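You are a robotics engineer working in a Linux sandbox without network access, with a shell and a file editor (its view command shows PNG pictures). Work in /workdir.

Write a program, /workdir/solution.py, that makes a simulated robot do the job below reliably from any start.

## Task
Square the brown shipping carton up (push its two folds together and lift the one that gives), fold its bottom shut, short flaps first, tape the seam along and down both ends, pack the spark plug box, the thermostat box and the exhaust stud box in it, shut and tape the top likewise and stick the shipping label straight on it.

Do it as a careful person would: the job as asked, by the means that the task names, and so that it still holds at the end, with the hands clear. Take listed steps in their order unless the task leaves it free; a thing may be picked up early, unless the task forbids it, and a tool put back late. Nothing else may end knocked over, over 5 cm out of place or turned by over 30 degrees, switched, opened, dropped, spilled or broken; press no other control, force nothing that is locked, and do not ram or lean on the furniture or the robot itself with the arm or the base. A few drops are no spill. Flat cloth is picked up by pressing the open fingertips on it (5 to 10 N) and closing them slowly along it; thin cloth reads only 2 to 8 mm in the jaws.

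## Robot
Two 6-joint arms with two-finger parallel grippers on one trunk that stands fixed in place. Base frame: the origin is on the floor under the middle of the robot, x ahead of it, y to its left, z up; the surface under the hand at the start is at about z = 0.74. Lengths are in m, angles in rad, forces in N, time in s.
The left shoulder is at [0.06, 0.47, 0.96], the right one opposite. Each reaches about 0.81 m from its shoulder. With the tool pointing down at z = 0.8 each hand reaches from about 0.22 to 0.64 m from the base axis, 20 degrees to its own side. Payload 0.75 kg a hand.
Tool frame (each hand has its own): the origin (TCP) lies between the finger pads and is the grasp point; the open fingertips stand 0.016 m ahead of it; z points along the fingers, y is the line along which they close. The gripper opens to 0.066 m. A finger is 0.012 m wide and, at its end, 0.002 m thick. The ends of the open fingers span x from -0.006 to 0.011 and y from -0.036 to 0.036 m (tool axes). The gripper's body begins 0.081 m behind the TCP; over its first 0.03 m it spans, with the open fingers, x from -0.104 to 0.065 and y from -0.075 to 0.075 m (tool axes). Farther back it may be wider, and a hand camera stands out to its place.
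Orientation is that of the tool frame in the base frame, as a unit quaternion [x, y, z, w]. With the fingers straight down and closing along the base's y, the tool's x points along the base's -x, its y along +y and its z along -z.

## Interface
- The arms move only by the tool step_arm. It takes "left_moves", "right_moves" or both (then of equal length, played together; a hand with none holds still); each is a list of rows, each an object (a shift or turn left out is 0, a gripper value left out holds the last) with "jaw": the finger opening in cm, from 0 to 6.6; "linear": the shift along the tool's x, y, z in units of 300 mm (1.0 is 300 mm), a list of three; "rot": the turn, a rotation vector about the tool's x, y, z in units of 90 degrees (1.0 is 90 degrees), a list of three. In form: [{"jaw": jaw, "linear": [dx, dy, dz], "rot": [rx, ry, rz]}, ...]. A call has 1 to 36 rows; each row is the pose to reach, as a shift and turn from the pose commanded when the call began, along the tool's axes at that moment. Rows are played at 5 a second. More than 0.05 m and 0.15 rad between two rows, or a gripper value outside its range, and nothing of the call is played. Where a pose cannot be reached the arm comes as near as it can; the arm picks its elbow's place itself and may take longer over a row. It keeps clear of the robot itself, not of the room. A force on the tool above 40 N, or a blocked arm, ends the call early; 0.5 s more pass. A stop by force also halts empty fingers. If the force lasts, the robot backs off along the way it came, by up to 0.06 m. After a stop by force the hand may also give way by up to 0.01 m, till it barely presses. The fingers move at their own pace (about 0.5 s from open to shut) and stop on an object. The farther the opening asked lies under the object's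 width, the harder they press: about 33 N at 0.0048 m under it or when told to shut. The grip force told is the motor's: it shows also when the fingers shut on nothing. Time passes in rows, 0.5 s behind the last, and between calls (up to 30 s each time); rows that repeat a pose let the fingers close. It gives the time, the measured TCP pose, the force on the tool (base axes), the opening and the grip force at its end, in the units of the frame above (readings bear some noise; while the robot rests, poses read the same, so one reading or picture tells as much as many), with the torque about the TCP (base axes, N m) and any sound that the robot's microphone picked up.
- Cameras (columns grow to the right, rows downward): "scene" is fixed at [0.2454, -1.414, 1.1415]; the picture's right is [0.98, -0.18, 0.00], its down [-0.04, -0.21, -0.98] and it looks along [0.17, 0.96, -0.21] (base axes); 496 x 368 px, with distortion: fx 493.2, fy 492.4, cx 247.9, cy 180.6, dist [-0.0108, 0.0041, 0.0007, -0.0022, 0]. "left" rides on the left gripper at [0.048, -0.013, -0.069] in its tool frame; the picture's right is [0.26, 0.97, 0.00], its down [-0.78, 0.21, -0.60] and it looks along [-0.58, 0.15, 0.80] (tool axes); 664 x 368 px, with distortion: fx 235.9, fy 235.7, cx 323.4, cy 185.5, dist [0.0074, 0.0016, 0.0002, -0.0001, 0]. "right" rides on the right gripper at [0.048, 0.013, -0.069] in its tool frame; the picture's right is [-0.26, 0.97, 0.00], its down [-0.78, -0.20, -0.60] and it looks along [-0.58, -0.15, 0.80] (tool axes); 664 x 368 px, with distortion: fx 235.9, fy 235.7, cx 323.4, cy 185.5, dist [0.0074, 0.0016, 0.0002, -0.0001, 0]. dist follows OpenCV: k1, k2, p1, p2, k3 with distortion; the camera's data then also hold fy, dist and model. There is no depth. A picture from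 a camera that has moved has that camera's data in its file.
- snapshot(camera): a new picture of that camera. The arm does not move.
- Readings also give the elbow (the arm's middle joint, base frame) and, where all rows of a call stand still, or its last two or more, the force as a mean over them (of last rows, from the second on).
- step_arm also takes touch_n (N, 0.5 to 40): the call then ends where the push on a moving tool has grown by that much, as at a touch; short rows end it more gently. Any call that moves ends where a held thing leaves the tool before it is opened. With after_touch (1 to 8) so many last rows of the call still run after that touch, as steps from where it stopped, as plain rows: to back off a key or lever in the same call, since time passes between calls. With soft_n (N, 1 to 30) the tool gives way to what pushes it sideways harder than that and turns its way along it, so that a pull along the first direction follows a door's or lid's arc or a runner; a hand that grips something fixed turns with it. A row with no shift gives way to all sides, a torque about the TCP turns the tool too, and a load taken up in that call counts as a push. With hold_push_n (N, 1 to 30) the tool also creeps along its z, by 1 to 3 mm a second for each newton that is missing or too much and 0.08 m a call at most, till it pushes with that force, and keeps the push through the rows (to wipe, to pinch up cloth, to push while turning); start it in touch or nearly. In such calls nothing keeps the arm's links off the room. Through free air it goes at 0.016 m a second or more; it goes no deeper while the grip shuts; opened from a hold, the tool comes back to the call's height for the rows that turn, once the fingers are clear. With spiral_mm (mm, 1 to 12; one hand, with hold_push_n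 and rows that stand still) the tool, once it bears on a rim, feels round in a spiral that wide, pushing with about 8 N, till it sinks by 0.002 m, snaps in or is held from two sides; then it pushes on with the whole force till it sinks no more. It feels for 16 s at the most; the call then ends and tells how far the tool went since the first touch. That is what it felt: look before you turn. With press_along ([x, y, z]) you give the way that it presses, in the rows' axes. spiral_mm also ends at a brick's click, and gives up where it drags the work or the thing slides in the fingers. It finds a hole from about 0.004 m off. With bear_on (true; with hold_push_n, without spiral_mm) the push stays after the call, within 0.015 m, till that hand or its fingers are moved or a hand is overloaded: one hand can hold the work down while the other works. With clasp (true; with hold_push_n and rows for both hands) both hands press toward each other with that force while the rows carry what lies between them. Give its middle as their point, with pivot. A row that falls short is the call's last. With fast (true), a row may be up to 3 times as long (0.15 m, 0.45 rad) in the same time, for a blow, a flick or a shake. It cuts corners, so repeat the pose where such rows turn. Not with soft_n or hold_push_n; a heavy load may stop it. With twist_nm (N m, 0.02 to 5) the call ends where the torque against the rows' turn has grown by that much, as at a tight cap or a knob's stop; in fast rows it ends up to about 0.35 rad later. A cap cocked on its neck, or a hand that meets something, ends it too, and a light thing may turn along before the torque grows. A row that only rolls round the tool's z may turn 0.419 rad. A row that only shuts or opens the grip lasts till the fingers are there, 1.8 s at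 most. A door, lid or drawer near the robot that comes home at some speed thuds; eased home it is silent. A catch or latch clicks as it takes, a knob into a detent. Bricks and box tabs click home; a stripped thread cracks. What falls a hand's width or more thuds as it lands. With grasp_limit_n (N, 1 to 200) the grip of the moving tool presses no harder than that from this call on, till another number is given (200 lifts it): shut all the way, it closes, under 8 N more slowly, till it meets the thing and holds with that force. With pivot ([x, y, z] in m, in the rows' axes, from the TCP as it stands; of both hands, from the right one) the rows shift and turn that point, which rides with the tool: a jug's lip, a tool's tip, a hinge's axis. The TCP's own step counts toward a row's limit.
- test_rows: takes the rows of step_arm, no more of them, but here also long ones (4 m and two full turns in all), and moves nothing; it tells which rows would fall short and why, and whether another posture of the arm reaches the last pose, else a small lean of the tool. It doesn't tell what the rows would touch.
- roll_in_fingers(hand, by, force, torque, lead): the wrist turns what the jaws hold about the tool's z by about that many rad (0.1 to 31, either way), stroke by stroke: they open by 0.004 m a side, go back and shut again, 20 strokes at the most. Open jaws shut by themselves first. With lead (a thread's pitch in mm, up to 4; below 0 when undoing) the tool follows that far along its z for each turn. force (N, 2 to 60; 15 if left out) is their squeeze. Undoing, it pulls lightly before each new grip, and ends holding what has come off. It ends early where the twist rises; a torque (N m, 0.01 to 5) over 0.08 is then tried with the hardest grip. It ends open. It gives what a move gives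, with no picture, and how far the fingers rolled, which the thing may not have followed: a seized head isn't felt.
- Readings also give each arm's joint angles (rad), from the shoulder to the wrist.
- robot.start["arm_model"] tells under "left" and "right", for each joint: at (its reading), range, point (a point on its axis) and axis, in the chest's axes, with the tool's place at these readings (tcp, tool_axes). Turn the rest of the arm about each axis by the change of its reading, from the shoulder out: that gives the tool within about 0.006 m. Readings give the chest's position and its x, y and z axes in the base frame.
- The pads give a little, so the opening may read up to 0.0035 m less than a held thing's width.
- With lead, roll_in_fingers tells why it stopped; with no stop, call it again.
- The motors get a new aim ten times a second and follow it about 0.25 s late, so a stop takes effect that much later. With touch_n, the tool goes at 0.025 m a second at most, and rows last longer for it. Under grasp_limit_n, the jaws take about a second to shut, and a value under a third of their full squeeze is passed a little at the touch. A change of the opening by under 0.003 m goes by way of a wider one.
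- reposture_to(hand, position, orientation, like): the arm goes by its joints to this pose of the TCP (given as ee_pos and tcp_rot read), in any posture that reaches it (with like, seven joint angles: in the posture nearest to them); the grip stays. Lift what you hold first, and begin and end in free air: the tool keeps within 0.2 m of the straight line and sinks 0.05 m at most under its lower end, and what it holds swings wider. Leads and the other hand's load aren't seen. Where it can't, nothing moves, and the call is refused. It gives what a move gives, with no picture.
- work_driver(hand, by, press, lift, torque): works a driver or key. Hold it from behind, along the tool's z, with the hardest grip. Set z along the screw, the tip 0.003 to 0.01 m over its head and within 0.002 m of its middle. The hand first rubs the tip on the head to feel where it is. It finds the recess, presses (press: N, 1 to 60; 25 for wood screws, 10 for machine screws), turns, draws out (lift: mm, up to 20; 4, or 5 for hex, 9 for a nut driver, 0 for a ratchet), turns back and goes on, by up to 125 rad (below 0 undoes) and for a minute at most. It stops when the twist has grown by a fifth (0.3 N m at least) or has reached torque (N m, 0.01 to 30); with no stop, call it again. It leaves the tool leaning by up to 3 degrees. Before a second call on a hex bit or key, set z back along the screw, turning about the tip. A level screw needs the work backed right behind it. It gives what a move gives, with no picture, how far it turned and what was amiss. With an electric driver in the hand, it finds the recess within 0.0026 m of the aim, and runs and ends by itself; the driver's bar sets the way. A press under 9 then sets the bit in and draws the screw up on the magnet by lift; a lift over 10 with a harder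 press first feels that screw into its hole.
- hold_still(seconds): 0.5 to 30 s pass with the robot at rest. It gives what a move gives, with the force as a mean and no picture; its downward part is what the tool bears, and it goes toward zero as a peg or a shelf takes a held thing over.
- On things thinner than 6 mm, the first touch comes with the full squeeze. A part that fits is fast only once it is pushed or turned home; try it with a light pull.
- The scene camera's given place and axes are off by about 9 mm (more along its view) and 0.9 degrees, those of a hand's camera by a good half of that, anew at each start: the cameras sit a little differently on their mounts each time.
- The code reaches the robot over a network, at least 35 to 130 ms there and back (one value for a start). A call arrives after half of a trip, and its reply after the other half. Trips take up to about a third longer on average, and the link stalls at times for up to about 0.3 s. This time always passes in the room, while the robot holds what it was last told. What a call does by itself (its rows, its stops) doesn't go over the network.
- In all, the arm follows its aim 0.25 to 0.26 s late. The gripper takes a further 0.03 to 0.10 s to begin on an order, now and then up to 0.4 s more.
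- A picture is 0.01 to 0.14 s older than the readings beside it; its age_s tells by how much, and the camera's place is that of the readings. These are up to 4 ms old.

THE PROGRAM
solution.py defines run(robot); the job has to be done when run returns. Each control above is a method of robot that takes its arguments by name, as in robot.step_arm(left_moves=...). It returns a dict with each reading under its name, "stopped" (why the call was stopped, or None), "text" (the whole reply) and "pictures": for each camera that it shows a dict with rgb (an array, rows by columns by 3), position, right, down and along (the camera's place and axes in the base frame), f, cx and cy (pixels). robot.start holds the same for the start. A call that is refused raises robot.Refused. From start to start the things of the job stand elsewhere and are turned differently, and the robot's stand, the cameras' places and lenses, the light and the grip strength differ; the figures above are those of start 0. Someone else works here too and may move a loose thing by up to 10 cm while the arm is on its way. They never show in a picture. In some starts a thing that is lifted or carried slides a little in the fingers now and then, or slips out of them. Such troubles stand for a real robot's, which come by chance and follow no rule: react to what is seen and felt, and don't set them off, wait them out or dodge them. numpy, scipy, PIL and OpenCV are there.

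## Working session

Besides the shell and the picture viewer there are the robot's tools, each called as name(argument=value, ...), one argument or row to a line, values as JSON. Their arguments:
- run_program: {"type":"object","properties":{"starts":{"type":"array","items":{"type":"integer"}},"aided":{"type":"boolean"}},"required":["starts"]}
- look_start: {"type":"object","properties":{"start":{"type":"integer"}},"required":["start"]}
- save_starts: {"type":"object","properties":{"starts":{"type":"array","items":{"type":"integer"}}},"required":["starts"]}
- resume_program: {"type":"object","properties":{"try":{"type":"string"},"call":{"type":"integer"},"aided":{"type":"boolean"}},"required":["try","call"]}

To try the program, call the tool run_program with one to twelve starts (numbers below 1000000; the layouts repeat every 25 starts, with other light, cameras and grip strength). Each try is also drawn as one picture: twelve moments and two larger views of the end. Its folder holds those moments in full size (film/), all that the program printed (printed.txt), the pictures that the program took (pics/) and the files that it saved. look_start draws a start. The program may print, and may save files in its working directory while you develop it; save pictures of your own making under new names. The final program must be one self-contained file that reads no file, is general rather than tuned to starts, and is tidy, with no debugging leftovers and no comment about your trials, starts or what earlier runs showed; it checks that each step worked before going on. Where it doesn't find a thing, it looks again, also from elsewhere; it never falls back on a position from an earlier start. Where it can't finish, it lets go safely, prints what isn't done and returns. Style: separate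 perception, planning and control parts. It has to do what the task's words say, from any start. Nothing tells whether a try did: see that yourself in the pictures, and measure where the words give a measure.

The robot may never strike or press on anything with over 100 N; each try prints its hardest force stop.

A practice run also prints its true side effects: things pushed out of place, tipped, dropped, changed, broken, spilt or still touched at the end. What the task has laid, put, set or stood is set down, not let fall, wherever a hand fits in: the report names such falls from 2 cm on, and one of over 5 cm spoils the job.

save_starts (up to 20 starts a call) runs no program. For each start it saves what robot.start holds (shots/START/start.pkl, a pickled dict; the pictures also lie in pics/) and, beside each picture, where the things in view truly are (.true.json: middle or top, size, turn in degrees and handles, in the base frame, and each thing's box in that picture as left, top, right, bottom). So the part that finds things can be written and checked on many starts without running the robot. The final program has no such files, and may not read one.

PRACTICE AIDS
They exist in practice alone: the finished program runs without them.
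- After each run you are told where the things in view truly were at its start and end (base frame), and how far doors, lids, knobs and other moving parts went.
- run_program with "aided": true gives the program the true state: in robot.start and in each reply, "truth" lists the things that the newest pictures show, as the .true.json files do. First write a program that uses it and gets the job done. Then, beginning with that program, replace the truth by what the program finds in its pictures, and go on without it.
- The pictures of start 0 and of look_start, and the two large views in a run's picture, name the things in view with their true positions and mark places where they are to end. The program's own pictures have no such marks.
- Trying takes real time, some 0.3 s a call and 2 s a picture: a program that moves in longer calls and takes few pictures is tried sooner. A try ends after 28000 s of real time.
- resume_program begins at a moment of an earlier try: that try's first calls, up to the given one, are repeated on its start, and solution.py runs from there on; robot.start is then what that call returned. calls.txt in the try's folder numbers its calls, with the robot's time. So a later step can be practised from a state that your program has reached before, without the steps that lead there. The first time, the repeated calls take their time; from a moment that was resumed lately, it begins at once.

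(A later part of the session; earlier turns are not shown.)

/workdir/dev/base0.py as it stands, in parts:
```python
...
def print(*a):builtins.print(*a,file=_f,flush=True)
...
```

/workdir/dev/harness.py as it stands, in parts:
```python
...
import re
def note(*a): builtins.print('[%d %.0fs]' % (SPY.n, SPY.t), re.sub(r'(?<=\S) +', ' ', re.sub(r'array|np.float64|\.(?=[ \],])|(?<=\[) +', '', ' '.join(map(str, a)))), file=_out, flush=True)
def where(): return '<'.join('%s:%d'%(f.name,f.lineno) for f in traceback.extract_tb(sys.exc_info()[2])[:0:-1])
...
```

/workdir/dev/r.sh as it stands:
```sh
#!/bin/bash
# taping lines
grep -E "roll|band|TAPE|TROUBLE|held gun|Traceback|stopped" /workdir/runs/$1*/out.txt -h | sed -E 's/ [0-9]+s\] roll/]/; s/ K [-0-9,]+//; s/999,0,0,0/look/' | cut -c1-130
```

```bash
cd /workdir; python3 dev/an.py a 068 | cut -c1-420; python3 dev/an.py f 068 | cut -c1-520 | head -40
```

```text
== 068_start35 33.0
[219] tw-5 T125,2,-58 R118,3,-58 w22.1>22.2 y3 rr => TAPE [0.063 0.063]
 => CHECKPOINT 5 523.9
[447] tw-5 T125,4,-57 R119,5,-56 w22.2>22.2 y10 - | [452] tw-5 T125,0,-58 R119,4,-57 w22.3>22.3 y5 Sr | [457] tw-5 T125,1,-59 R118,5,-57 w22.4>22.6 y6 Srr => TAPE [0.072 0.072]
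== 068_start36 30.1
[239] tw-5 T122,1,-56 R120,3,-55 w22.3>22.3 y4 rr => TAPE [0.063 0.042]
[332] tw-5 T123,8,-58 R120,3,-57 w22.3>22.3 y9 rr => TAPE [0.063 0.063]
 => CHECKPOINT 5 807.7
[542] tw-5 T124,4,-54 R119,7,-54 w22.6>22.6 y11 r | [549] tw-5 T125,1,-57 R116,4,-56 w22.3>22.3 y2 - | [554] tw-5 T125,2,-58 R116,6,-56 w22.3>22.3 y4 Srr => TAPE [0.072 0.045]
[643] tw-5 T123,10,-53 R118,7,-55 w22.3>22.6 y16 r | [648] tw-5 T123,23,-56 R118,5,-56 w22.3>22.6 y21 - | [653] tw-5 T123,29,-55 R117,6,-55 w22.3>22.3 y26 - => TROUBLE Failure("the tape's end do
 => TAPE [0.072 0.046]
[697] tw-5 T125,6,-56 R120,3,-57 w22.6>22.6 y14 Srr => TAPE [0.072 0.072]
== 068_start37 23.0
[229] tw-11 T125,-2,-57 R120,4,-55 w24.2>24.2 y2 - | [235] tw-12 T124,-3,-62 R116,4,-58 w24.2>24.2 y-3 - | [244] tw-17 T123,2,-64 R113,4,-57 w24.6>24.6 y1 rr => TAPE [0.06 -0 ]
[351] tw-11 T124,-3,-56 R119,1,-58 w24.4>24.4 y0 - | [360] tw-14 T124,6,-58 R112,5,-55 w24.4>24.4 y7 r | [368] tw-17 T124,8,-63 R111,5,-56 w24.6>24.6 y7 rr => TAPE [0.06 0.021]
 => TAPE [0.063 0.021]
[475] tw-12 T125,6,-54 R115,4,-56 w24.2>24.2 y9 - | [484] tw-15 T124,10,-59 R111,5,-57 w24.2>24.4 y7 rr => TAPE [0.06 0.063]
 => CHECKPOINT 5 1088.7
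[731] tw-14 T125,10,-56 R111,8,-56 w24.2>24.2 y9 SrSr => TROUBLE Blocked('the right hand ha
 => TAPE [-0 0.047]
[810] tw-12 T124,10,-60 R112,7,-54 w24.2>23.7 y17 - | [818] tw-15 T125,19,-63 R107,8,-54 w24.2>23.9 y16 - | [830] tw-17 T124,21,-65 R107,8,-54 w24.6>24.4 y18 - => TROUBLE Failure("the tape's end do
 => TAPE [-0 0.049]
[876] tw-15 T125,9,-54 R112,4,-56 w24.4>24.4 y13 rr => TAPE [0.072 0.072]
== 068_start38 33.0
[198] tw-5 T125,0,-56 R117,3,-57 w22.0>22.2 y3 rrr => TAPE [0.063 0.063]
 => CHECKPOINT 5 493.4
== 068_start39 33.0
[234] tw-5 T123,1,-57 R119,3,-56 w22.2>22.2 y4 rr => TAPE [0.066 0.063]
 => CHECKPOINT 5 545.5
[455] tw-5 T125,5,-58 R118,3,-59 w22.2>22.2 y10 Srrr => TAPE [0.072 0.072]
== 068_start40 25.9
[251] tw-9 T124,3,-58 R116,3,-57 w23.1>23.3 y5 r | [257] tw-8 T126,3,-59 R116,3,-56 w22.9>23.1 y4 - | [263] tw-9 T124,4,-62 R117,3,-57 w22.9>23.1 y5 - => TROUBLE Failure("the tape's end do
 => TAPE [-0.114 -0.114]
[327] tw-9 T124,2,-54 R120,5,-54 w23.1>23.1 y1 r | [333] tw-8 T123,7,-59 R118,3,-56 w22.9>23.1 y8 rr => TAPE [0.063 0.024]
[462] tw-9 T124,0,-58 R119,2,-57 w23.3>23.5 y2 rr => TAPE [0.063 0.063]
 => CHECKPOINT 5 1086.2
[700] tw-9 T124,6,-57 R118,3,-58 w23.3>23.3 y6 Srrr => TAPE [0.072 0.072]
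== 068_start41 32.0
[240] tw-5 T124,2,-57 R121,2,-56 w22.1>22.1 y6 rr => TAPE [0.06 0.063]
 => CHECKPOINT 5 567.8
[458] tw-5 T124,9,-56 R123,5,-58 w22.1>22.4 y5 Srrr => TAPE [0.072 0.072]
== 068_start42 33.0
[209] tw-5 T124,3,-57 R120,2,-58 w22.1>22.1 y7 rr => TAPE [0.066 0.06 ]
 => CHECKPOINT 5 519.5
[492] tw-5 T124,1,-59 R120,4,-57 w22.1>22.1 y4 Srr => TAPE [0.072 0.072]
== 068_start35 33.0
[240]z-10 tw0 T-126,-2,-19 L56,-2 w22.0 - | [241]z-10 tw5 T-126,-6,-30 L58,-4 w22.7 r | [242]z-30 tw5 T-126,-8,-50 L57,-4 w23.0 r | [243]z-46 tw5 T-126,-7,-66 L57,-4 w23.1 - => TAPE [0.063 0.063]
 => CHECKPOINT 5 523.9
[479]z-10 tw0 T-122,-6,-1 L63,-4 w22.0 - | [482]z-22 tw0 T-127,-19,-37 L60,-8 w22.0 - | [483]z-22 tw5 T-127,-14,-31 L62,-7 w22.0 r | [484]z-39 tw5 T-127,-17,-43 L63,-9 w22.0 - | [485]z-47 tw5 T-127,-12,-51 L63,-8 w22.0 r => TAPE [0.072 0.072]
== 068_start36 30.1
[259]z-12 tw0 T-127,-3,-19 L57,-3 w22.0 - | [260]z-12 tw5 T-126,-4,-28 L59,-4 w22.6 r | [261]z-32 tw5 T-125,-9,-49 L58,-5 w22.9 - | [262]z-46 tw5 T-127,-8,-66 L58,-5 w22.9 - | [267]z-12 tw0 T-129,-1,-29 L53,-5 w22.9 - | [268]z-12 tw5 T-126,6,-32 L57,-4 w23.2 - | [269]z-32 tw5 T-126,1,-55 L56,-4 w23.2 - | [270]z-44 tw5 T-127,-1,-68 L56,-5 w23.2 - | [275]z-12 tw0 T-129,-20,-33 L52,-5 w23.2 - | [276]z-12 tw5 T-127,-14,-28 L54,-4 w23.5 - | [277]z-32 tw5 T-127,-18,-59 L54,-5 w23.5 - | [278]z-42 tw5 T-128,-18,-68 L54,-5 
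[352]z-14 tw0 T-125,7,-19 L58,-1 w22.0 - | [353]z-14 tw5 T-126,5,-23 L60,-3 w22.6 r | [354]z-34 tw5 T-127,3,-46 L59,-3 w22.9 rr | [355]z-51 tw5 T-126,3,-61 L59,-3 w22.9 - => TAPE [0.063 0.063]
 => CHECKPOINT 5 807.7
[576]z-12 tw0 T-128,-12,-22 L55,-7 w22.3 r | [577]z-12 tw5 T-127,-14,-22 L55,-8 w23.5 - | [578]z-32 tw5 T-127,-25,-53 L55,-11 w24.1 - | [579]z-41 tw5 T-129,-26,-62 L54,-12 w24.1 - | [584]z-12 tw0 T-129,-7,-31 L52,-8 w23.5 r | [585]z-12 tw5 T-129,-14,-33 L53,-12 w24.1 - | [586]z-32 tw5 T-129,-23,-56 L52,-14 w24.4 - | [587]z-38 tw5 T-130,-23,-63 L52,-14 w24.4 - | [592]z-12 tw0 T-129,-32,-34 L50,-10 w23.5 - | [593]z-12 tw5 T-129,-36,-32 L50,-12 w24.4 - | [594]z-32 tw5 T-126,-43,-60 L51,-15 w24.9 - | [595]z-36 tw5 T-12
 => TAPE [0.072 0.046]
[718]z-11 tw0 T-126,14,-20 L59,3 w22.0 - | [719]z-11 tw5 T-126,17,-20 L62,3 w22.3 - | [720]z-31 tw5 T-126,15,-33 L64,3 w22.3 - | [721]z-51 tw5 T-127,18,-54 L63,3 w22.3 - | [726]z-11 tw0 T-127,20,-12 L57,0 w22.0 - | [729]z-23 tw0 T-128,21,-25 L57,0 w22.0 - | [730]z-23 tw5 T-128,19,-27 L57,0 w22.6 - | [731]z-43 tw5 T-128,12,-60 L57,-3 w23.2 rSr | [732]z-48 tw5 T-127,12,-64 L58,-3 w23.5 - => TAPE [0.072 0.072]
== 068_start37 23.0
[264]z-14 tw0 T-121,2,0 L58,-1 w21.6 - | [267]z-26 tw0 T-118,-2,2 L61,-2 w21.6 - | [268]z-26 tw5 T-118,-4,3 L65,-5 w21.6 - | [269]z-26 tw15 T-99,-13,10 L69,-10 w21.9 - | [270]z-26 tw22 T-88,-18,26 L74,-9 w21.9 S | [271]z-26 tw22 T-89,-18,24 L74,-9 w21.9 - | [272]z-46 tw22 T-86,-13,13 L78,-8 w21.6 - | [273]z-66 tw22 T-82,-21,11 L79,-10 w22.1 - | [278]z-14 tw0 T-134,-13,-31 L51,-13 w22.3 - | [279]z-14 tw5 T-127,-14,-22 L54,-13 w22.3 - | [280]z-14 tw13 T-128,-30,-16 L54,-18 w23.9 - | [281]z-14 tw15 T-128,-35,-11 L54,-
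[391]z-12 tw0 T-125,-5,-22 L57,-2 w21.6 Sr | [392]z-12 tw5 T-126,-2,-22 L61,-2 w21.6 - | [393]z-12 tw15 T-106,-5,22 L71,-5 w21.6 r | [394]z-12 tw22 T-95,-6,43 L78,-4 w21.6 - | [395]z-12 tw22 T-95,-6,43 L78,-4 w21.6 - | [396]z-32 tw22 T-96,-5,14 L78,-4 w21.6 - | [397]z-52 tw22 T-93,-3,10 L82,-3 w21.4 - | [398]z-72 tw22 T-89,-5,10 L85,-4 w21.9 r => TAPE [0.06 0.021]
 => TAPE [0.063 0.021]
[504]z-11 tw0 T-127,-2,-28 L53,-3 w22.3 - | [505]z-11 tw5 T-127,-6,-26 L54,-2 w22.8 - | [506]z-11 tw12 T-125,-2,-31 L57,-2 w24.6 r | [507]z-31 tw12 T-127,-6,-53 L55,-3 w24.8 r | [508]z-46 tw12 T-126,-5,-65 L56,-2 w25.1 - => TAPE [0.06 0.063]
 => CHECKPOINT 5 1088.7
[753]z-14 tw0 T-127,-4,-28 L58,-2 w22.5 r | [754]z-14 tw5 T-125,0,-17 L62,-2 w22.5 r | [755]z-14 tw12 T-108,4,7 L70,-4 w22.5 r | [756]z-14 tw19 T-96,-9,29 L75,-3 w22.5 - | [757]z-14 tw22 T-92,-5,34 L79,-3 w22.5 - | [758]z-34 tw22 T-90,-7,14 L79,-3 w22.5 S | [759]z-54 tw22 T-88,-11,9 L81,-5 w22.1 - | [760]z-74 tw22 T-87,-26,9 L80,-10 w22.3 r => TROUBLE Blocked('the right hand ha
 => TAPE [-0 0.047]
 => TAPE [-0 0.049]
[899]z-13 tw0 T-128,-6,-22 L53,-10 w22.3 - | [900]z-13 tw5 T-128,-15,-18 L54,-12 w23.0 - | [901]z-13 tw10 T-129,-22,-23 L54,-14 w23.9 - | [902]z-13 tw13 T-129,-21,-24 L54,-14 w24.6 - | [903]z-33 tw13 T-129,-25,-48 L53,-15 w25.1 - | [904]z-46 tw13 T-129,-25,-60 L54,-15 w25.1 - | [909]z-14 tw0 T-132,-4,-32 L49,-12 w22.8 - | [910]z-14 tw5 T-131,-5,-29 L50,-13 w23.7 - | [911]z-14 tw8 T-130,-6,-23 L51,-13 w24.2 - | [912]z-34 tw8 T-130,-13,-56 L51,-14 w24.6 r | [913]z-43 tw8 T-129,-10,-64 L51,-14 w24.6 - => TAPE [0.072 0
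== 068_start38 33.0
[221]z-12 tw0 T-126,-2,-18 L56,-4 w22.0 r | [222]z-12 tw5 T-126,-2,-24 L57,-4 w22.9 r | [223]z-32 tw5 T-126,-7,-52 L56,-5 w23.3 r | [224]z-44 tw5 T-126,-7,-63 L56,-5 w23.3 - => TAPE [0.063 0.063]
 => CHECKPOINT 5 493.4
== 068_start39 33.0
[257]z-13 tw0 T-125,-1,-20 L57,-2 w21.8 r | [258]z-13 tw5 T-125,-4,-27 L59,-3 w22.6 r | [259]z-33 tw5 T-124,-4,-47 L59,-3 w23.0 r | [260]z-46 tw5 T-126,-6,-64 L58,-4 w23.0 - => TAPE [0.066 0.063]
 => CHECKPOINT 5 545.5
[475]z-11 tw0 T-127,-9,-21 L60,-3 w21.8 r | [476]z-11 tw5 T-126,-7,-18 L63,-3 w21.8 - | [477]z-31 tw5 T-127,-6,-32 L64,-3 w21.8 r | [478]z-51 tw5 T-126,-4,-50 L65,-3 w21.8 r | [479]z-55 tw5 T-126,-5,-53 L64,-3 w21.8 - => TAPE [0.072 0.072]
== 068_start40 25.9
 => TAPE [-0.114 -0.114]
[353]z-12 tw0 T-126,3,-16 L58,-1 w21.8 r | [354]z-12 tw5 T-126,2,-22 L61,-2 w22.1 - | [355]z-12 tw9 T-125,1,-18 L62,-3 w22.7 - | [356]z-12 tw11 T-125,2,-11 L65,-4 w22.7 - | [357]z-12 tw13 T-118,3,3 L69,-4 w22.3 r | [358]z-32 tw17 T-100,-6,10 L75,-7 w22.1 - | [359]z-52 tw17 T-95,-22,10 L76,-12 w22.3 - | [360]z-72 tw17 T-95,-30,6 L74,-15 w23.1 - | [365]z-13 tw0 T-145,-51,0 L50,-27 w21.8 - | [368]z-25 tw0 T-146,-51,-13 L50,-27 w21.8 - | [369]z-25 tw5 T-137,-50,-12 L54,-27 w21.8 - | [370]z-25 tw10 T-126,-52,0 L58,-26 w
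[485]z-11 tw0 T-126,19,-25 L55,4 w22.7 - | [486]z-11 tw5 T-126,21,-33 L56,4 w23.1 - | [487]z-31 tw5 T-127,13,-59 L55,3 w23.7 - | [488]z-40 tw5 T-127,16,-68 L55,4 w23.7 - | [493]z-12 tw0 T-128,16,-36 L52,0 w23.5 - | [494]z-12 tw5 T-126,19,-30 L54,2 w23.5 - | [495]z-32 tw5 T-126,21,-61 L55,2 w23.7 - | [496]z-39 tw5 T-125,22,-67 L55,2 w23.7 - | [501]z-11 tw0 T-127,-1,-38 L50,1 w23.9 - | [502]z-11 tw5 T-126,4,-35 L51,2 w24.1 r | [503]z-31 tw5 T-127,6,-65 L52,2 w24.4 r => TAPE [0.063 0.063]
 => CHECKPOINT 5 1086.2
[721]z-12 tw0 T-126,-3,-26 L56,-3 w22.5 - | [722]z-12 tw5 T-126,-8,-29 L56,-5 w23.1 - | [723]z-32 tw5 T-128,-11,-52 L55,-6 w23.3 - | [724]z-45 tw5 T-128,-11,-64 L55,-6 w23.3 - | [729]z-12 tw0 T-129,-3,-36 L51,-6 w23.3 - | [730]z-12 tw5 T-128,-1,-32 L53,-5 w23.7 - | [731]z-32 tw5 T-128,-5,-57 L53,-6 w23.9 r | [732]z-40 tw5 T-129,-6,-66 L53,-7 w23.9 Sr => TAPE [0.072 0.072]
== 068_start41 32.0
[260]z-11 tw0 T-125,-3,-14 L57,-2 w22.1 r | [261]z-11 tw5 T-125,-4,-22 L59,-3 w22.4 - | [262]z-31 tw5 T-126,-7,-42 L59,-4 w22.7 r | [263]z-50 tw5 T-126,-9,-61 L59,-5 w22.7 r => TAPE [0.06 0.063]
 => CHECKPOINT 5 567.8
[478]z-11 tw0 T-127,-11,-35 L57,-3 w22.7 r | [479]z-11 tw5 T-127,-6,-28 L58,-4 w23.0 - | [480]z-31 tw5 T-125,-9,-48 L58,-4 w23.5 r | [481]z-42 tw5 T-127,-8,-58 L57,-4 w23.5 Sr => TAPE [0.072 0.072]
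== 068_start42 33.0
[229]z-12 tw0 T-126,-4,-24 L57,-2 w22.4 r | [230]z-12 tw5 T-126,-1,-28 L59,-3 w23.1 - | [231]z-32 tw5 T-126,-3,-47 L58,-3 w23.5 r | [232]z-43 tw5 T-126,-3,-60 L58,-3 w23.5 - => TAPE [0.066 0.06 ]
```

```bash
cd /workdir; dev/r.sh 068_start37 | head -48
```

```text
[137 278s] !! stopped in row 5 (left hand) the held thing left the tool; the commanded pose is now the measured one
[213 411s] held gun true 6,-1,-12 seen 5,0,-18
[224 424s] band 0.77 0.0013 -0.0028
[224] look true 149,0,17 read 150,2,16 lean 22,-1 F 3,3,-14 w21.9 
[227] 112,-57,13,-5 true 123,0,-57 read 123,3,-57 lean 15,-1 F 4,4,-13 w23.0 
[228] 112,-57,13,-11 true 125,-2,-57 read 120,4,-55 lean 16,-1 F 5,-7,-8 w24.2 
[229] 112,-3,15,-11 true 121,2,-3 read 117,5,-3 lean 17,-1 F 5,2,-13 w24.2 
[231 438s] band 0.82 0.0068 -0.0012
[231] look true 156,9,14 read 150,6,16 lean 23,1 F 0,4,-9 w22.1 
[233] 112,-57,13,-5 true 124,-1,-62 read 119,3,-60 lean 15,-2 F 7,-9,-8 w22.5 
[234] 112,-57,13,-12 true 124,-3,-62 read 116,4,-58 lean 15,-2 F 7,-6,-8 w24.2 
[235] 112,-3,15,-12 true 123,-3,-9 read 114,3,-5 lean 17,-2 F 5,0,-15 w24.2 
[238 452s] band 0.71 0.0113 -0.0003
[238] look true 165,15,12 read 149,4,15 lean 26,4 F 1,0,-13 w22.5 
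[240] 112,-57,13,-5 true 126,6,-64 read 116,3,-58 lean 15,1 F 7,-3,-12 w22.5 
[241] 112,-57,13,-12 true 125,5,-63 read 112,5,-57 lean 15,0 F 6,-6,-9 w23.7 
[242] 112,-57,13,-15 true 125,4,-63 read 111,6,-57 lean 15,0 F 6,8,-6 w23.9 
[243] 112,-57,13,-17 true 123,2,-64 read 113,4,-57 lean 14,0 F 6,17,-1 w24.6 
[244] 112,-3,15,-17 true 125,1,-11 read 112,5,-5 lean 16,-1 F 7,1,-15 w24.6 rip, rip
[245] 114,14,17,-17 true 96,8,10 read 83,15,18 lean 11,0 F 1,-3,-11 w22.5 
[246] 102,21,18,0 true 120,0,19 read 102,2,24 lean 23,0 F 1,-1,-15 w22.3 
[247 472s] band 0.63 -0.0131 -0.0015
[247] look true 120,0,19 read 102,2,24 lean 23,0 F 1,-1,-15 w22.3 
[248] 90,16,18,0 true 108,10,10 read 90,0,15 lean 22,3 F -4,15,3 w22.3 
[249] 87,-2,17,0 true 120,13,-1 read 99,4,3 lean 24,4 F 1,1,7 w22.3 rip
[250 476s] band 0.58 0.0093 -0.0015
[250] look true 122,12,-1 read 98,4,8 lean 25,4 F 1,1,7 w22.3 
[251] 50,-4,16,0 true 120,10,2 read 73,-3,3 lean 32,5 F 8,3,6 w24.8 
[252 478s] band 0.62 -0.0089 -0.0016
[252] look true 120,10,2 read 73,-3,3 lean 32,5 F 8,3,6 w24.8 
[253] 10,-4,15,0 true 72,18,9 read 21,7,10 lean 30,6 F 9,-9,0 w25.8 rip
[254 481s] band 0.47 -0.0078 -0.001
[254] look true 72,18,9 read 21,7,10 lean 30,6 F 9,-9,0 w25.8 
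[258] -45,-4,13,0 true 18,20,9 read -33,10,12 lean 29,6 F 9,-8,1 w25.5 rip, rip
[259] -104,-4,13,0 true -44,21,9 read -94,10,12 lean 28,6 F 11,-7,2 w25.5 rip, rip
[260] -112,14,20,0 true -88,9,8 read -114,2,17 lean 25,4 F 14,-9,-10 w22.3 rip
[261] -128,18,48,0 true -110,11,13 read -133,10,13 lean 51,2 F 20,-11,-9 w21.9 
[262] -135,8,55,0 true -119,9,4 read -140,11,3 lean 57,1 F 23,-12,-9 w21.9 
[263] -127,-14,59,0 true -120,1,0 read -139,15,-2 lean 61,0 F -15,5,11 w21.9 rip
[264] -110,-14,62,0 true -121,2,0 read -130,21,9 lean 58,-1 F -31,11,7 w21.6 
[265] -133,-14,59,0 true -120,-2,0 read -140,17,-7 lean 64,-2 F 17,-11,0 w21.9 
[266] -133,-26,59,0 true -121,-1,0 read -144,17,-14 lean 66,-1 F -9,1,11 w22.3 
[267] -110,-26,62,0 true -118,-2,2 read -131,23,2 lean 61,-2 F -33,11,9 w21.6 
[268] -110,-26,62,5 true -118,-4,3 read -119,22,5 lean 65,-5 F 5,-9,6 w21.6 
[269] -110,-26,62,15 true -99,-13,10 read -94,14,11 lean 69,-10 F -19,12,-6 w21.9 
[270] -110,-26,62,22 true -88,-18,26 read -83,9,24 lean 74,-9 F -13,10,-9 w21.9 snap
[271] -110,-26,62,22 true -89,-18,24 read -83,9,24 lean 74,-9 F 13,-8,-9 w21.9 
[272] -110,-46,62,22 true -86,-13,13 read -82,15,8 lean 78,-8 F -5,2,5 w21.6 
```

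```bash
cd /workdir; for d in runs/06[4-8]*; do echo "== $d $(cat $d/gf.txt 2>/dev/null)"; grep -hE "roll (102,21,18|87,-2,17)" $d/out.txt | sed -E 's/ [0-9]+s\] roll/]/; s/ K [-0-9,]+//; s/ F [-0-9,]+//' | paste - - | cut -c1-170; done | head -70
```

```text
== runs/064_start27 
== runs/065_start27 
[261] 102,21,18,0 true 98,-3,16 read 101,2,24 lean 17,-1 w22.0 	[264] 87,-2,17,0 true 88,-2,8 read 87,13,16 lean 18,-2 w22.0 
== runs/066_start31 31.1
[250] 102,21,18,0 true 105,5,21 read 101,2,23 lean 19,1 w21.7 	[253] 87,-2,17,0 true 90,2,8 read 91,8,9 lean 19,0 w21.7 rip
[474] 102,21,18,0 true 116,1,21 read 105,1,22 lean 22,1 w22.4 	[477] 87,-2,17,0 true 100,3,7 read 90,8,9 lean 21,1 w22.4 rip
== runs/066_start32 
== runs/066_start33 33.0
[206] 102,21,18,0 true 102,0,24 read 101,2,25 lean 18,0 w21.9 	[209] 87,-2,17,0 true 90,2,8 read 90,9,8 lean 18,0 w21.7 
[430] 102,21,18,0 true 110,6,23 read 103,2,23 lean 21,2 w22.1 	[433] 87,-2,17,0 true 99,1,8 read 90,8,7 lean 20,-1 w22.1 
== runs/066_start34 33.0
[220] 102,21,18,0 true 105,5,23 read 101,2,24 lean 19,2 w22.0 	[223] 87,-2,17,0 true 91,2,8 read 90,9,8 lean 18,0 w21.7 rip
[436] 102,21,18,0 true 108,13,23 read 100,-2,20 lean 20,5 w22.3 	[439] 87,-2,17,0 true 93,0,7 read 86,3,5 lean 20,0 w22.3 rip
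== runs/067_start32 
== runs/068_start35 33.0
[221] 102,21,18,0 true 100,2,23 read 97,2,23 lean 18,0 w21.8 	[224] 87,-2,17,0 true 89,1,8 read 88,8,7 lean 18,-1 w21.8 
[459] 102,21,18,0 true 112,6,20 read 100,0,20 lean 21,2 w22.6 	[462] 87,-2,17,0 true 96,4,8 read 86,10,8 lean 21,0 w22.4 rip
== runs/068_start36 30.1
[241] 102,21,18,0 true 103,3,23 read 100,1,23 lean 19,1 w21.7 	[244] 87,-2,17,0 true 89,0,8 read 90,6,8 lean 19,0 w21.7 rip
[334] 102,21,18,0 true 100,7,21 read 101,1,22 lean 18,1 w21.7 	[337] 87,-2,17,0 true 88,9,9 read 90,9,9 lean 18,1 w22.0 
[556] 102,21,18,0 true 112,1,21 read 102,0,22 lean 22,0 w22.3 	[559] 87,-2,17,0 true 99,1,8 read 89,8,8 lean 21,-1 w22.3 rip
[699] 102,21,18,0 true 107,14,21 read 100,1,21 lean 20,5 w22.3 	[702] 87,-2,17,0 true 94,20,9 read 89,6,8 lean 20,6 w22.0 
== runs/068_start37 23.0
[246] 102,21,18,0 true 120,0,19 read 102,2,24 lean 23,0 w22.3 	[249] 87,-2,17,0 true 120,13,-1 read 99,4,3 lean 24,4 w22.3 rip
[370] 102,21,18,0 true 114,8,16 read 100,2,22 lean 21,4 w21.9 	[373] 87,-2,17,0 true 107,10,8 read 91,9,14 lean 22,4 w21.9 
[486] 102,21,18,0 true 111,3,19 read 100,1,20 lean 20,1 w22.1 	[489] 87,-2,17,0 true 95,5,8 read 89,11,10 lean 19,1 w21.9 rip
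[733] 102,21,18,0 true 114,8,22 read 103,2,22 lean 21,3 w22.1 	[736] 87,-2,17,0 true 99,2,8 read 89,8,9 lean 20,1 w22.1 snap, rip
[878] 102,21,18,0 true 117,9,27 read 105,3,24 lean 22,4 w22.1 	[881] 87,-2,17,0 true 103,-18,9 read 93,5,5 lean 21,-5 w22.1 
== runs/068_start38 33.0
[200] 102,21,18,0 true 100,1,23 read 99,2,23 lean 18,0 w21.8 	[203] 87,-2,17,0 true 91,-1,9 read 89,9,7 lean 19,-2 w21.8 
== runs/068_start39 33.0
[236] 102,21,18,0 true 104,4,22 read 102,3,24 lean 19,2 w21.8 	[239] 87,-2,17,0 true 90,1,8 read 90,9,9 lean 19,0 w21.8 
[457] 102,21,18,0 true 109,12,16 read 102,-2,16 lean 21,5 w22.2 	[460] 87,-2,17,0 true 94,7,9 read 86,6,7 lean 21,2 w22.2 rip
== runs/068_start40 25.9
[335] 102,21,18,0 true 108,7,21 read 101,3,23 lean 19,2 w22.1 	[338] 87,-2,17,0 true 98,4,8 read 92,10,10 lean 20,0 w22.1 
[464] 102,21,18,0 true 102,5,20 read 98,1,23 lean 19,2 w21.8 	[467] 87,-2,17,0 true 92,27,10 read 90,10,11 lean 18,8 w21.8 
[702] 102,21,18,0 true 105,2,21 read 100,-1,21 lean 19,1 w22.1 	[705] 87,-2,17,0 true 93,4,8 read 89,5,8 lean 19,1 w22.1 
== runs/068_start41 32.0
[242] 102,21,18,0 true 100,3,20 read 101,2,21 lean 17,-1 w21.8 	[245] 87,-2,17,0 true 88,2,8 read 88,8,10 lean 18,-1 w21.8 
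[460] 102,21,18,0 true 100,0,17 read 101,-3,17 lean 17,-1 w21.8 	[463] 87,-2,17,0 true 90,2,8 read 90,3,7 lean 18,0 w21.8 
== runs/068_start42 33.0
[211] 102,21,18,0 true 104,5,22 read 103,0,20 lean 19,2 w21.8 	[214] 87,-2,17,0 true 91,5,8 read 91,8,8 lean 19,1 w21.8 
[494] 102,21,18,0 true 110,1,18 read 105,-1,19 lean 20,1 w21.8 	[497] 87,-2,17,0 true 94,6,8 read 91,7,9 lean 19,2 w21.8 ripgrep: runs/067_start32/out.txt: No such file or directory
```

```bash
cd /workdir; grep -E "^\[(25[4-9]|26[0-9]|27[0-9]|28[0-9]) " runs/068_start36/out.txt | sed -E 's/ [0-9]+s\] roll/]/' | cut -c1-150; grep -E "^\[(34[8-9]|35[0-9]) " runs/068_start36/out.txt | sed -E 's/ [0-9]+s\] roll/]/' | cut -c1-150
```

```text
[254] -104,-4,13,0 K -1,2,-1 true -98,1,9 read -100,8,10 lean 15,0 F 9,-6,2 w21.7 rip, rip
[255] -112,14,20,0 K -1,2,-1 true -119,-9,10 read -116,-4,11 lean 20,-2 F 12,-9,-10 w21.7 
[256] -128,18,48,0 K -1,2,-1 true -135,1,9 read -133,7,10 lean 47,-2 F 18,-11,-9 w21.7 
[257] -135,8,55,0 K -1,2,-1 true -140,2,-1 read -139,8,0 lean 55,-2 F 19,-10,-7 w21.7 
[258] -127,-12,59,0 K -1,2,-1 true -130,-1,-22 read -129,6,-20 lean 59,-2 F -3,1,2 w21.7 
[259] -110,-12,62,0 K -1,2,-1 true -127,-3,-19 read -120,9,-11 lean 57,-3 F -24,11,-4 w22.0 
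[260] -110,-12,62,5 K -1,2,-1 true -126,-4,-28 read -119,10,-21 lean 59,-4 F 15,-11,-5 w22.6 rip
[261] -110,-32,62,5 K -1,2,-1 true -125,-9,-49 read -117,8,-42 lean 58,-5 F -4,-1,1 w22.9 
[262] -110,-46,62,5 K -1,2,-1 true -127,-8,-66 read -118,8,-56 lean 58,-5 F -6,0,1 w22.9 
[263] -138,-36,55,0 K -1,2,-1 true -162,2,-48 read -142,19,-32 lean 47,-5 F -1,0,-11 w22.9 
[264] -135,18,48,0 K -1,2,-1 true -162,1,7 read -140,18,21 lean 39,-5 F -3,0,-11 w22.9 
[265] -142,8,55,0 K -1,2,-1 true -167,3,-18 read -146,19,-1 lean 47,-5 F 22,-12,-9 w22.9 
[266] -134,-12,59,0 K -1,2,-1 true -154,0,-39 read -135,15,-21 lean 52,-5 F -1,1,0 w22.9 
[267] -106,-12,62,0 K -1,2,-1 true -129,-1,-29 read -111,16,-11 lean 53,-5 F -24,12,-5 w22.9 
[268] -106,-12,62,5 K -1,2,-1 true -126,6,-32 read -119,21,-24 lean 57,-4 F 3,-3,-2 w23.2 
[269] -106,-32,62,5 K -1,2,-1 true -126,1,-55 read -116,17,-44 lean 56,-4 F -6,1,1 w23.2 
[270] -106,-44,62,5 K -1,2,-1 true -127,-1,-68 read -116,17,-57 lean 56,-5 F -5,0,2 w23.2 
[271] -138,-36,55,0 K -1,2,-1 true -168,-16,-53 read -142,1,-33 lean 45,-5 F 0,2,-12 w23.2 
[272] -142,18,48,0 K -1,2,-1 true -174,-18,8 read -147,-1,24 lean 38,-5 F -18,9,-2 w23.2 
[273] -149,8,55,0 K -1,2,-1 true -177,-16,-19 read -153,1,0 lean 46,-5 F 20,-9,-7 w23.2 
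[274] -141,-12,59,0 K -1,2,-1 true -167,-21,-44 read -143,-3,-22 lean 50,-5 F -2,1,1 w23.2 
[275] -103,-12,62,0 K -1,2,-1 true -129,-20,-33 read -106,-2,-11 lean 52,-5 F -21,11,-6 w23.2 
[276] -103,-12,62,5 K -1,2,-1 true -127,-14,-28 read -117,3,-18 lean 54,-4 F 8,-7,-3 w23.5 
[277] -103,-32,62,5 K -1,2,-1 true -127,-18,-59 read -115,1,-46 lean 54,-5 F -8,2,1 w23.5 
[278] -103,-42,62,5 K -1,2,-1 true -128,-18,-68 read -116,0,-55 lean 54,-5 F -6,1,1 w23.5 
[279] -110,-48,55,5 K -1,2,-1 true -130,-17,-60 read -117,1,-50 lean 48,-5 F -13,7,-7 w23.5 
[280] -110,-54,39,5 K -1,2,-1 true -137,-22,-62 read -121,-4,-55 lean 32,-5 F -17,10,-5 w23.5 
[281] -108,-58,31,5 K -1,2,-1 true -145,-21,-58 read -127,-4,-53 lean 23,-4 F -19,10,-1 w23.5 
[282] -110,-48,55,5 K -1,2,-1 true -130,-12,-70 read -118,2,-60 lean 49,-4 F 18,-8,-4 w23.5 
[283] -110,-54,39,5 K -1,2,-1 true -137,-19,-62 read -120,-4,-54 lean 32,-4 F -17,9,-3 w23.5 
[284] -108,-58,31,5 K 0,2,-1 true -144,-17,-58 read -128,-4,-53 lean 23,-3 F -18,8,-1 w23.5 
[285] -160,-50,42,0 K -1,2,-1 true -191,-13,-73 read -164,0,-57 lean 33,-4 F 17,-9,-6 w23.2 
[286 601s] !! heard snap
[348] -112,14,20,0 K -2,2,-1 true -119,2,13 read -115,3,13 lean 19,-1 F 12,-9,-9 w21.7 
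[349] -128,18,48,0 K -2,2,-1 true -135,9,13 read -131,11,14 lean 47,-1 F 18,-9,-8 w21.7 
[350] -135,8,55,0 K -2,2,-1 true -141,10,1 read -138,12,3 lean 54,-1 F 19,-10,-7 w21.7 
[351] -127,-14,59,0 K -2,2,-1 true -133,11,-22 read -130,10,-21 lean 58,-1 F 0,0,0 w21.7 
[352] -110,-14,62,0 K -2,2,-1 true -125,7,-19 read -121,10,-17 lean 58,-1 F -14,7,-7 w22.0 
[353] -110,-14,62,5 K -2,2,-1 true -126,5,-23 read -119,14,-17 lean 60,-3 F 8,-8,-4 w22.6 rip
[354] -110,-34,62,5 K -2,2,-1 true -127,3,-46 read -119,14,-39 lean 59,-3 F -8,1,1 w22.9 rip, rip
[355] -110,-51,62,5 K -2,2,-1 true -126,3,-61 read -118,13,-56 lean 59,-3 F -6,0,0 w22.9 
[356] -110,-48,55,5 K -2,2,-1 true -126,2,-53 read -119,12,-48 lean 52,-3 F -22,10,-6 w22.9 
[357 759s] !! heard snap
[357] -110,-54,39,5 K -2,2,-1 true -130,0,-55 read -120,10,-51 lean 36,-3 F -19,11,-5 w22.9 snap
[358] -160,-50,42,0 K -2,2,-1 true -179,6,-61 read -163,11,-54 lean 37,-3 F 17,-10,-6 w22.6 
```

```bash
cd /workdir; cat > /tmp/reg.py <<'E'
import re,glob,numpy as np,collections
D=collections.defaultdict(list)
for d in sorted(glob.glob('runs/06[0-8]*/out.txt')):
    for l in open(d):
        m=re.match(r'\[(\d+) \d+s\] roll ([-\d,]+) (OLD)? ?K ([-\d,]+) (OLD)? ?true ([-\d,]+) read ([-\d,]+) lean ([-\d,]+) F ([-\d,]+) w([\d.]+) ?(.*)',l)
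        if m and not m[5]:
            f=lambda s:[float(x) for x in s.split(',')]
            st=f(m[2]);key=(st[0],st[1] if st[2]!=62 else round(st[1]/20)*20,st[2],np.sign(st[3]))
            D[key].append(f(m[6])+f(m[7])+f(m[8])+[float(m[10])]+f(m[4]))
for k,v in D.items():
    v=np.array(v)
    if len(v)<12:continue
    y,ry,t=v[:,1],v[:,4],v[:,7];p=np.polyfit(t,y,1);q=np.polyfit(t,y-ry,1)
    print(k,len(v),'y %.1f sd %.1f read %.1f tilt %.1f sd %.1f | y=%.1f t+%.1f res %.1f | y-r=%.1f t+%.1f res %.1f | L %.1f x %.0f z %.0f'%(np.median(y),y.std(),np.median(ry),np.median(t),t.std(),*p,(y-np.polyval(p,t)).std(),*q,(y-ry-np.polyval(q,t)).std(),np.median(v[:,6]),np.median(v[:,0]),np.median(v[:,2])))
E
python3 /tmp/reg.py | sed 's/np.float64//; s/\.0,/,/g'
```

```text
(112, -57, 13, (-1.0)) 137 y 4.0 sd 6.4 read 4.0 tilt 0.0 sd 2.3 | y=2.5 t+3.9 res 2.7 | y-r=2.2 t+-0.2 res 2.1 | L 15.0 x 124 z -57
(112, -3, 15, (-1.0)) 70 y 5.0 sd 6.5 read 4.0 tilt 0.0 sd 2.3 | y=2.6 t+3.6 res 2.4 | y-r=2.6 t+-0.5 res 1.9 | L 17.0 x 122 z -2
(114, 14, 17, (-1.0)) 47 y 11.0 sd 5.1 read 8.0 tilt 2.0 sd 1.5 | y=2.7 t+7.2 res 3.1 | y-r=2.7 t+-1.9 res 3.1 | L 11.0 x 96 z 13
(102, 21, 18, (0.0)) 47 y 6.0 sd 5.9 read 2.0 tilt 1.0 sd 1.8 | y=2.6 t+2.7 res 3.7 | y-r=2.6 t+0.4 res 2.5 | L 19.0 x 105 z 20
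(90, 16, 18, (0.0)) 47 y 4.0 sd 7.2 read 2.0 tilt 0.0 sd 2.1 | y=3.0 t+1.8 res 3.5 | y-r=3.1 t+-0.0 res 2.3 | L 19.0 x 92 z 14
(87, -2, 17, (0.0)) 47 y 4.0 sd 8.3 read 10.0 tilt 0.0 sd 2.3 | y=3.2 t+4.1 res 3.7 | y-r=3.1 t+-5.6 res 2.4 | L 19.0 x 91 z 8
(10, -4, 15, (0.0)) 47 y 1.0 sd 7.3 read 8.0 tilt 0.0 sd 2.6 | y=2.4 t+2.6 res 3.7 | y-r=3.0 t+-5.7 res 2.5 | L 17.0 x 17 z 8
(-45, -4, 13, (0.0)) 47 y 0.0 sd 7.6 read 8.0 tilt 0.0 sd 3.4 | y=1.8 t+2.3 res 4.6 | y-r=2.9 t+-6.3 res 2.4 | L 15.0 x -38 z 9
(-104, -4, 13, (0.0)) 47 y 0.0 sd 7.3 read 9.0 tilt 0.0 sd 3.4 | y=1.6 t+2.4 res 4.8 | y-r=3.0 t+-6.5 res 2.2 | L 15.0 x -96 z 9
(-112, 14, 20, (0.0)) 47 y -8.0 sd 7.6 read -2.0 tilt -2.0 sd 2.2 | y=1.9 t+-2.9 res 6.3 | y-r=3.0 t+-0.5 res 2.8 | L 21.0 x -111 z 10
(-128, 18, 48, (0.0)) 47 y -1.0 sd 7.2 read 6.0 tilt -2.0 sd 2.2 | y=2.5 t+3.8 res 4.7 | y-r=3.0 t+-0.7 res 3.1 | L 48.0 x -129 z 10
(-135, 8, 55, (0.0)) 47 y -2.0 sd 7.2 read 8.0 tilt -2.0 sd 2.2 | y=2.4 t+3.8 res 4.8 | y-r=2.9 t+-1.4 res 3.3 | L 55.0 x -135 z -1
(-110, 0, 62, (0.0)) 20 y -6.0 sd 5.4 read 2.0 tilt -2.0 sd 1.6 | y=2.9 t+-1.6 res 3.0 | y-r=2.6 t+-4.9 res 2.9 | L 58.5 x -122 z -1
(-110, 0, 62, (1.0)) 62 y -9.0 sd 6.9 read 2.0 tilt -2.0 sd 2.0 | y=2.7 t+-3.5 res 4.3 | y-r=2.8 t+-5.5 res 3.3 | L 68.5 x -98 z 16
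(-110, -20, 62, (1.0)) 64 y -5.5 sd 8.4 read 10.0 tilt -3.0 sd 3.4 | y=1.7 t+0.3 res 5.9 | y-r=2.9 t+-4.9 res 3.9 | L 61.5 x -126 z -22
(-110, -40, 62, (1.0)) 67 y -7.0 sd 8.7 read 9.0 tilt -4.0 sd 3.5 | y=2.0 t+0.4 res 5.2 | y-r=2.8 t+-5.2 res 4.0 | L 58.0 x -126 z -50
(-110, -48, 55, (1.0)) 67 y -12.0 sd 23.4 read 5.0 tilt -4.0 sd 7.1 | y=3.0 t+4.1 res 9.7 | y-r=2.9 t+-3.9 res 3.9 | L 55.0 x -126 z -47
(-110, -54, 39, (1.0)) 67 y -13.0 sd 23.5 read 5.0 tilt -4.0 sd 6.9 | y=3.2 t+3.2 res 7.4 | y-r=3.1 t+-4.6 res 4.0 | L 39.0 x -130 z -50
(-160, -50, 42, (0.0)) 47 y -10.0 sd 27.4 read 6.0 tilt -6.0 sd 8.4 | y=3.1 t+7.6 res 8.0 | y-r=2.8 t+-1.5 res 5.3 | L 36.0 x -179 z -62
(-110, -60, 62, (1.0)) 20 y -10.5 sd 10.4 read 6.5 tilt -3.0 sd 3.5 | y=2.4 t+-1.0 res 6.1 | y-r=2.7 t+-6.3 res 2.9 | L 84.0 x -78 z 10
(-108, -58, 31, (1.0)) 38 y -35.0 sd 27.8 read 3.0 tilt -12.0 sd 8.6 | y=3.1 t+1.7 res 6.9 | y-r=3.0 t+-5.5 res 3.5 | L 53.0 x -52 z 8
(-138, -36, 55, (0.0)) 17 y -11.0 sd 30.2 read 19.0 tilt -11.0 sd 9.0 | y=3.1 t+17.0 res 11.4 | y-r=2.7 t+-2.4 res 4.4 | L 45.0 x -165 z -49
(999, 0, 0, (0.0)) 174 y 2.0 sd 7.0 read 5.0 tilt 0.0 sd 2.4 | y=2.6 t+1.5 res 3.1 | y-r=3.1 t+-3.8 res 3.5 | L 20.0 x 100 z 10
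(50, -4, 16, (0.0)) 29 y -1.0 sd 6.9 read 6.0 tilt 0.0 sd 2.3 | y=2.8 t+-0.5 res 2.4 | y-r=3.2 t+-6.2 res 2.4 | L 19.0 x 61 z 8
(-110, -20, 62, (0.0)) 31 y -2.0 sd 6.8 read 10.0 tilt -2.0 sd 2.5 | y=2.2 t+3.6 res 3.9 | y-r=2.9 t+-6.1 res 4.5 | L 57.0 x -126 z -20
(-106, -20, 62, (0.0)) 13 y -1.0 sd 22.4 read 20.0 tilt -5.0 sd 8.8 | y=2.5 t+17.3 res 3.9 | y-r=2.6 t+-2.7 res 3.4 | L 52.0 x -129 z -29
(-106, -20, 62, (1.0)) 16 y -10.0 sd 25.2 read 21.0 tilt -13.0 sd 9.5 | y=2.6 t+17.9 res 4.6 | y-r=2.6 t+-5.1 res 3.9 | L 54.0 x -128 z -22
(-106, -40, 62, (1.0)) 17 y -1.0 sd 19.7 read 20.0 tilt -5.0 sd 7.3 | y=2.6 t+16.3 res 4.3 | y-r=3.0 t+-2.0 res 3.8 | L 55.0 x -127 z -60
```

```bash
cd /workdir; cat > /tmp/reg2.py <<'E'
import re,glob,numpy as np,collections
D=collections.defaultdict(list)
for d in sorted(glob.glob('runs/06[6-8]*/out.txt')):
    R=[]
    for l in open(d):
        m=re.match(r'\[(\d+) \d+s\] roll ([-\d,]+) (OLD)? ?K ([-\d,]+) (OLD)? ?true ([-\d,]+) read ([-\d,]+) lean ([-\d,]+) F ([-\d,]+) w([\d.]+) ?(.*)',l)
        if m and not m[5]:
            f=lambda s:[float(x) for x in s.split(',')]
            R.append(f(m[2])+f(m[6])+f(m[7])+f(m[8])+[float(m[10])])
    if not R: continue
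    R=np.array(R);h=np.percentile(R[:,12],8);R[:,12]-=h
    for r in R:
        if r[0]==112:D['near'].append(r)
        elif r[2]==62 and r[3]>0 and r[4]<-123 and abs(r[11])<8:D['far'].append(r)
        elif r[0]==102:D['res'].append(r)
        elif r[2]==55 and r[3]==0 and abs(r[11])<8:D['free'].append(r)
for k,v in D.items():
    v=np.array(v);w=v[:,12]
    print(k,len(v))
    for n,e in (('lean',v[:,10]-v[:,2]-.84*v[:,3]),('x-r',v[:,4]-v[:,7]),('z-r',v[:,6]-v[:,9]),('z-c',v[:,6]-v[:,1]-2.2*v[:,3]*(k=='far'))):
        print('  ',n,' '.join('%.1f:%.1f'%(b,np.median(e[(w>=b-.25)&(w<b+.25)])) for b in np.arange(0,3.6,.5) if ((w>=b-.25)&(w<b+.25)).any()))
E
python3 /tmp/reg2.py
```

```text
near 129
   lean 0.0:6.2 0.5:6.2 1.0:6.2 1.5:9.6 2.0:12.5 2.5:13.6
   x-r 0.0:8.0 0.5:6.0 1.0:5.0 1.5:8.0 2.0:14.5 2.5:12.0
   z-r 0.0:1.0 0.5:-1.0 1.0:0.0 1.5:-1.0 2.0:-6.0 2.5:-3.0
   z-c 0.0:1.0 0.5:0.0 1.0:2.0 1.5:-1.0 2.0:-6.0 2.5:-2.0
res 27
   lean 0.0:1.0 0.5:2.5 1.0:3.0
   x-r 0.0:3.0 0.5:7.0 1.0:12.0
   z-r 0.0:-1.0 0.5:-0.5 1.0:0.0
   z-c 0.0:0.5 0.5:0.0 1.0:-1.0
free 44
   lean 0.0:-1.0 0.5:0.5 1.0:-8.0 1.5:-9.0 2.0:-11.0
   x-r 0.0:0.0 0.5:4.5 1.0:-20.0 1.5:-22.0 2.0:-25.5
   z-r 0.0:0.0 0.5:4.5 1.0:-16.0 1.5:-17.0 2.0:-22.5
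   z-c 0.0:-8.0 0.5:-3.0 1.0:-23.0 1.5:-23.0 2.0:-25.5
far 88
   lean 0.0:-2.2 0.5:-3.7 1.0:-8.2 1.5:-9.2 2.0:-11.2 2.5:-15.1 3.0:-16.6
   x-r 0.0:-5.0 0.5:-3.0 1.0:-6.0 1.5:-7.0 2.0:-9.0 2.5:-8.0 3.0:-6.5
   z-r 0.0:1.0 0.5:5.0 1.0:-6.0 1.5:-8.0 2.0:-10.0 2.5:-10.0 3.0:-9.5
   z-c 0.0:-12.0 0.5:-13.0 1.0:-25.8 1.5:-29.0 2.0:-37.0 2.5:-45.0 3.0:-46.9
```

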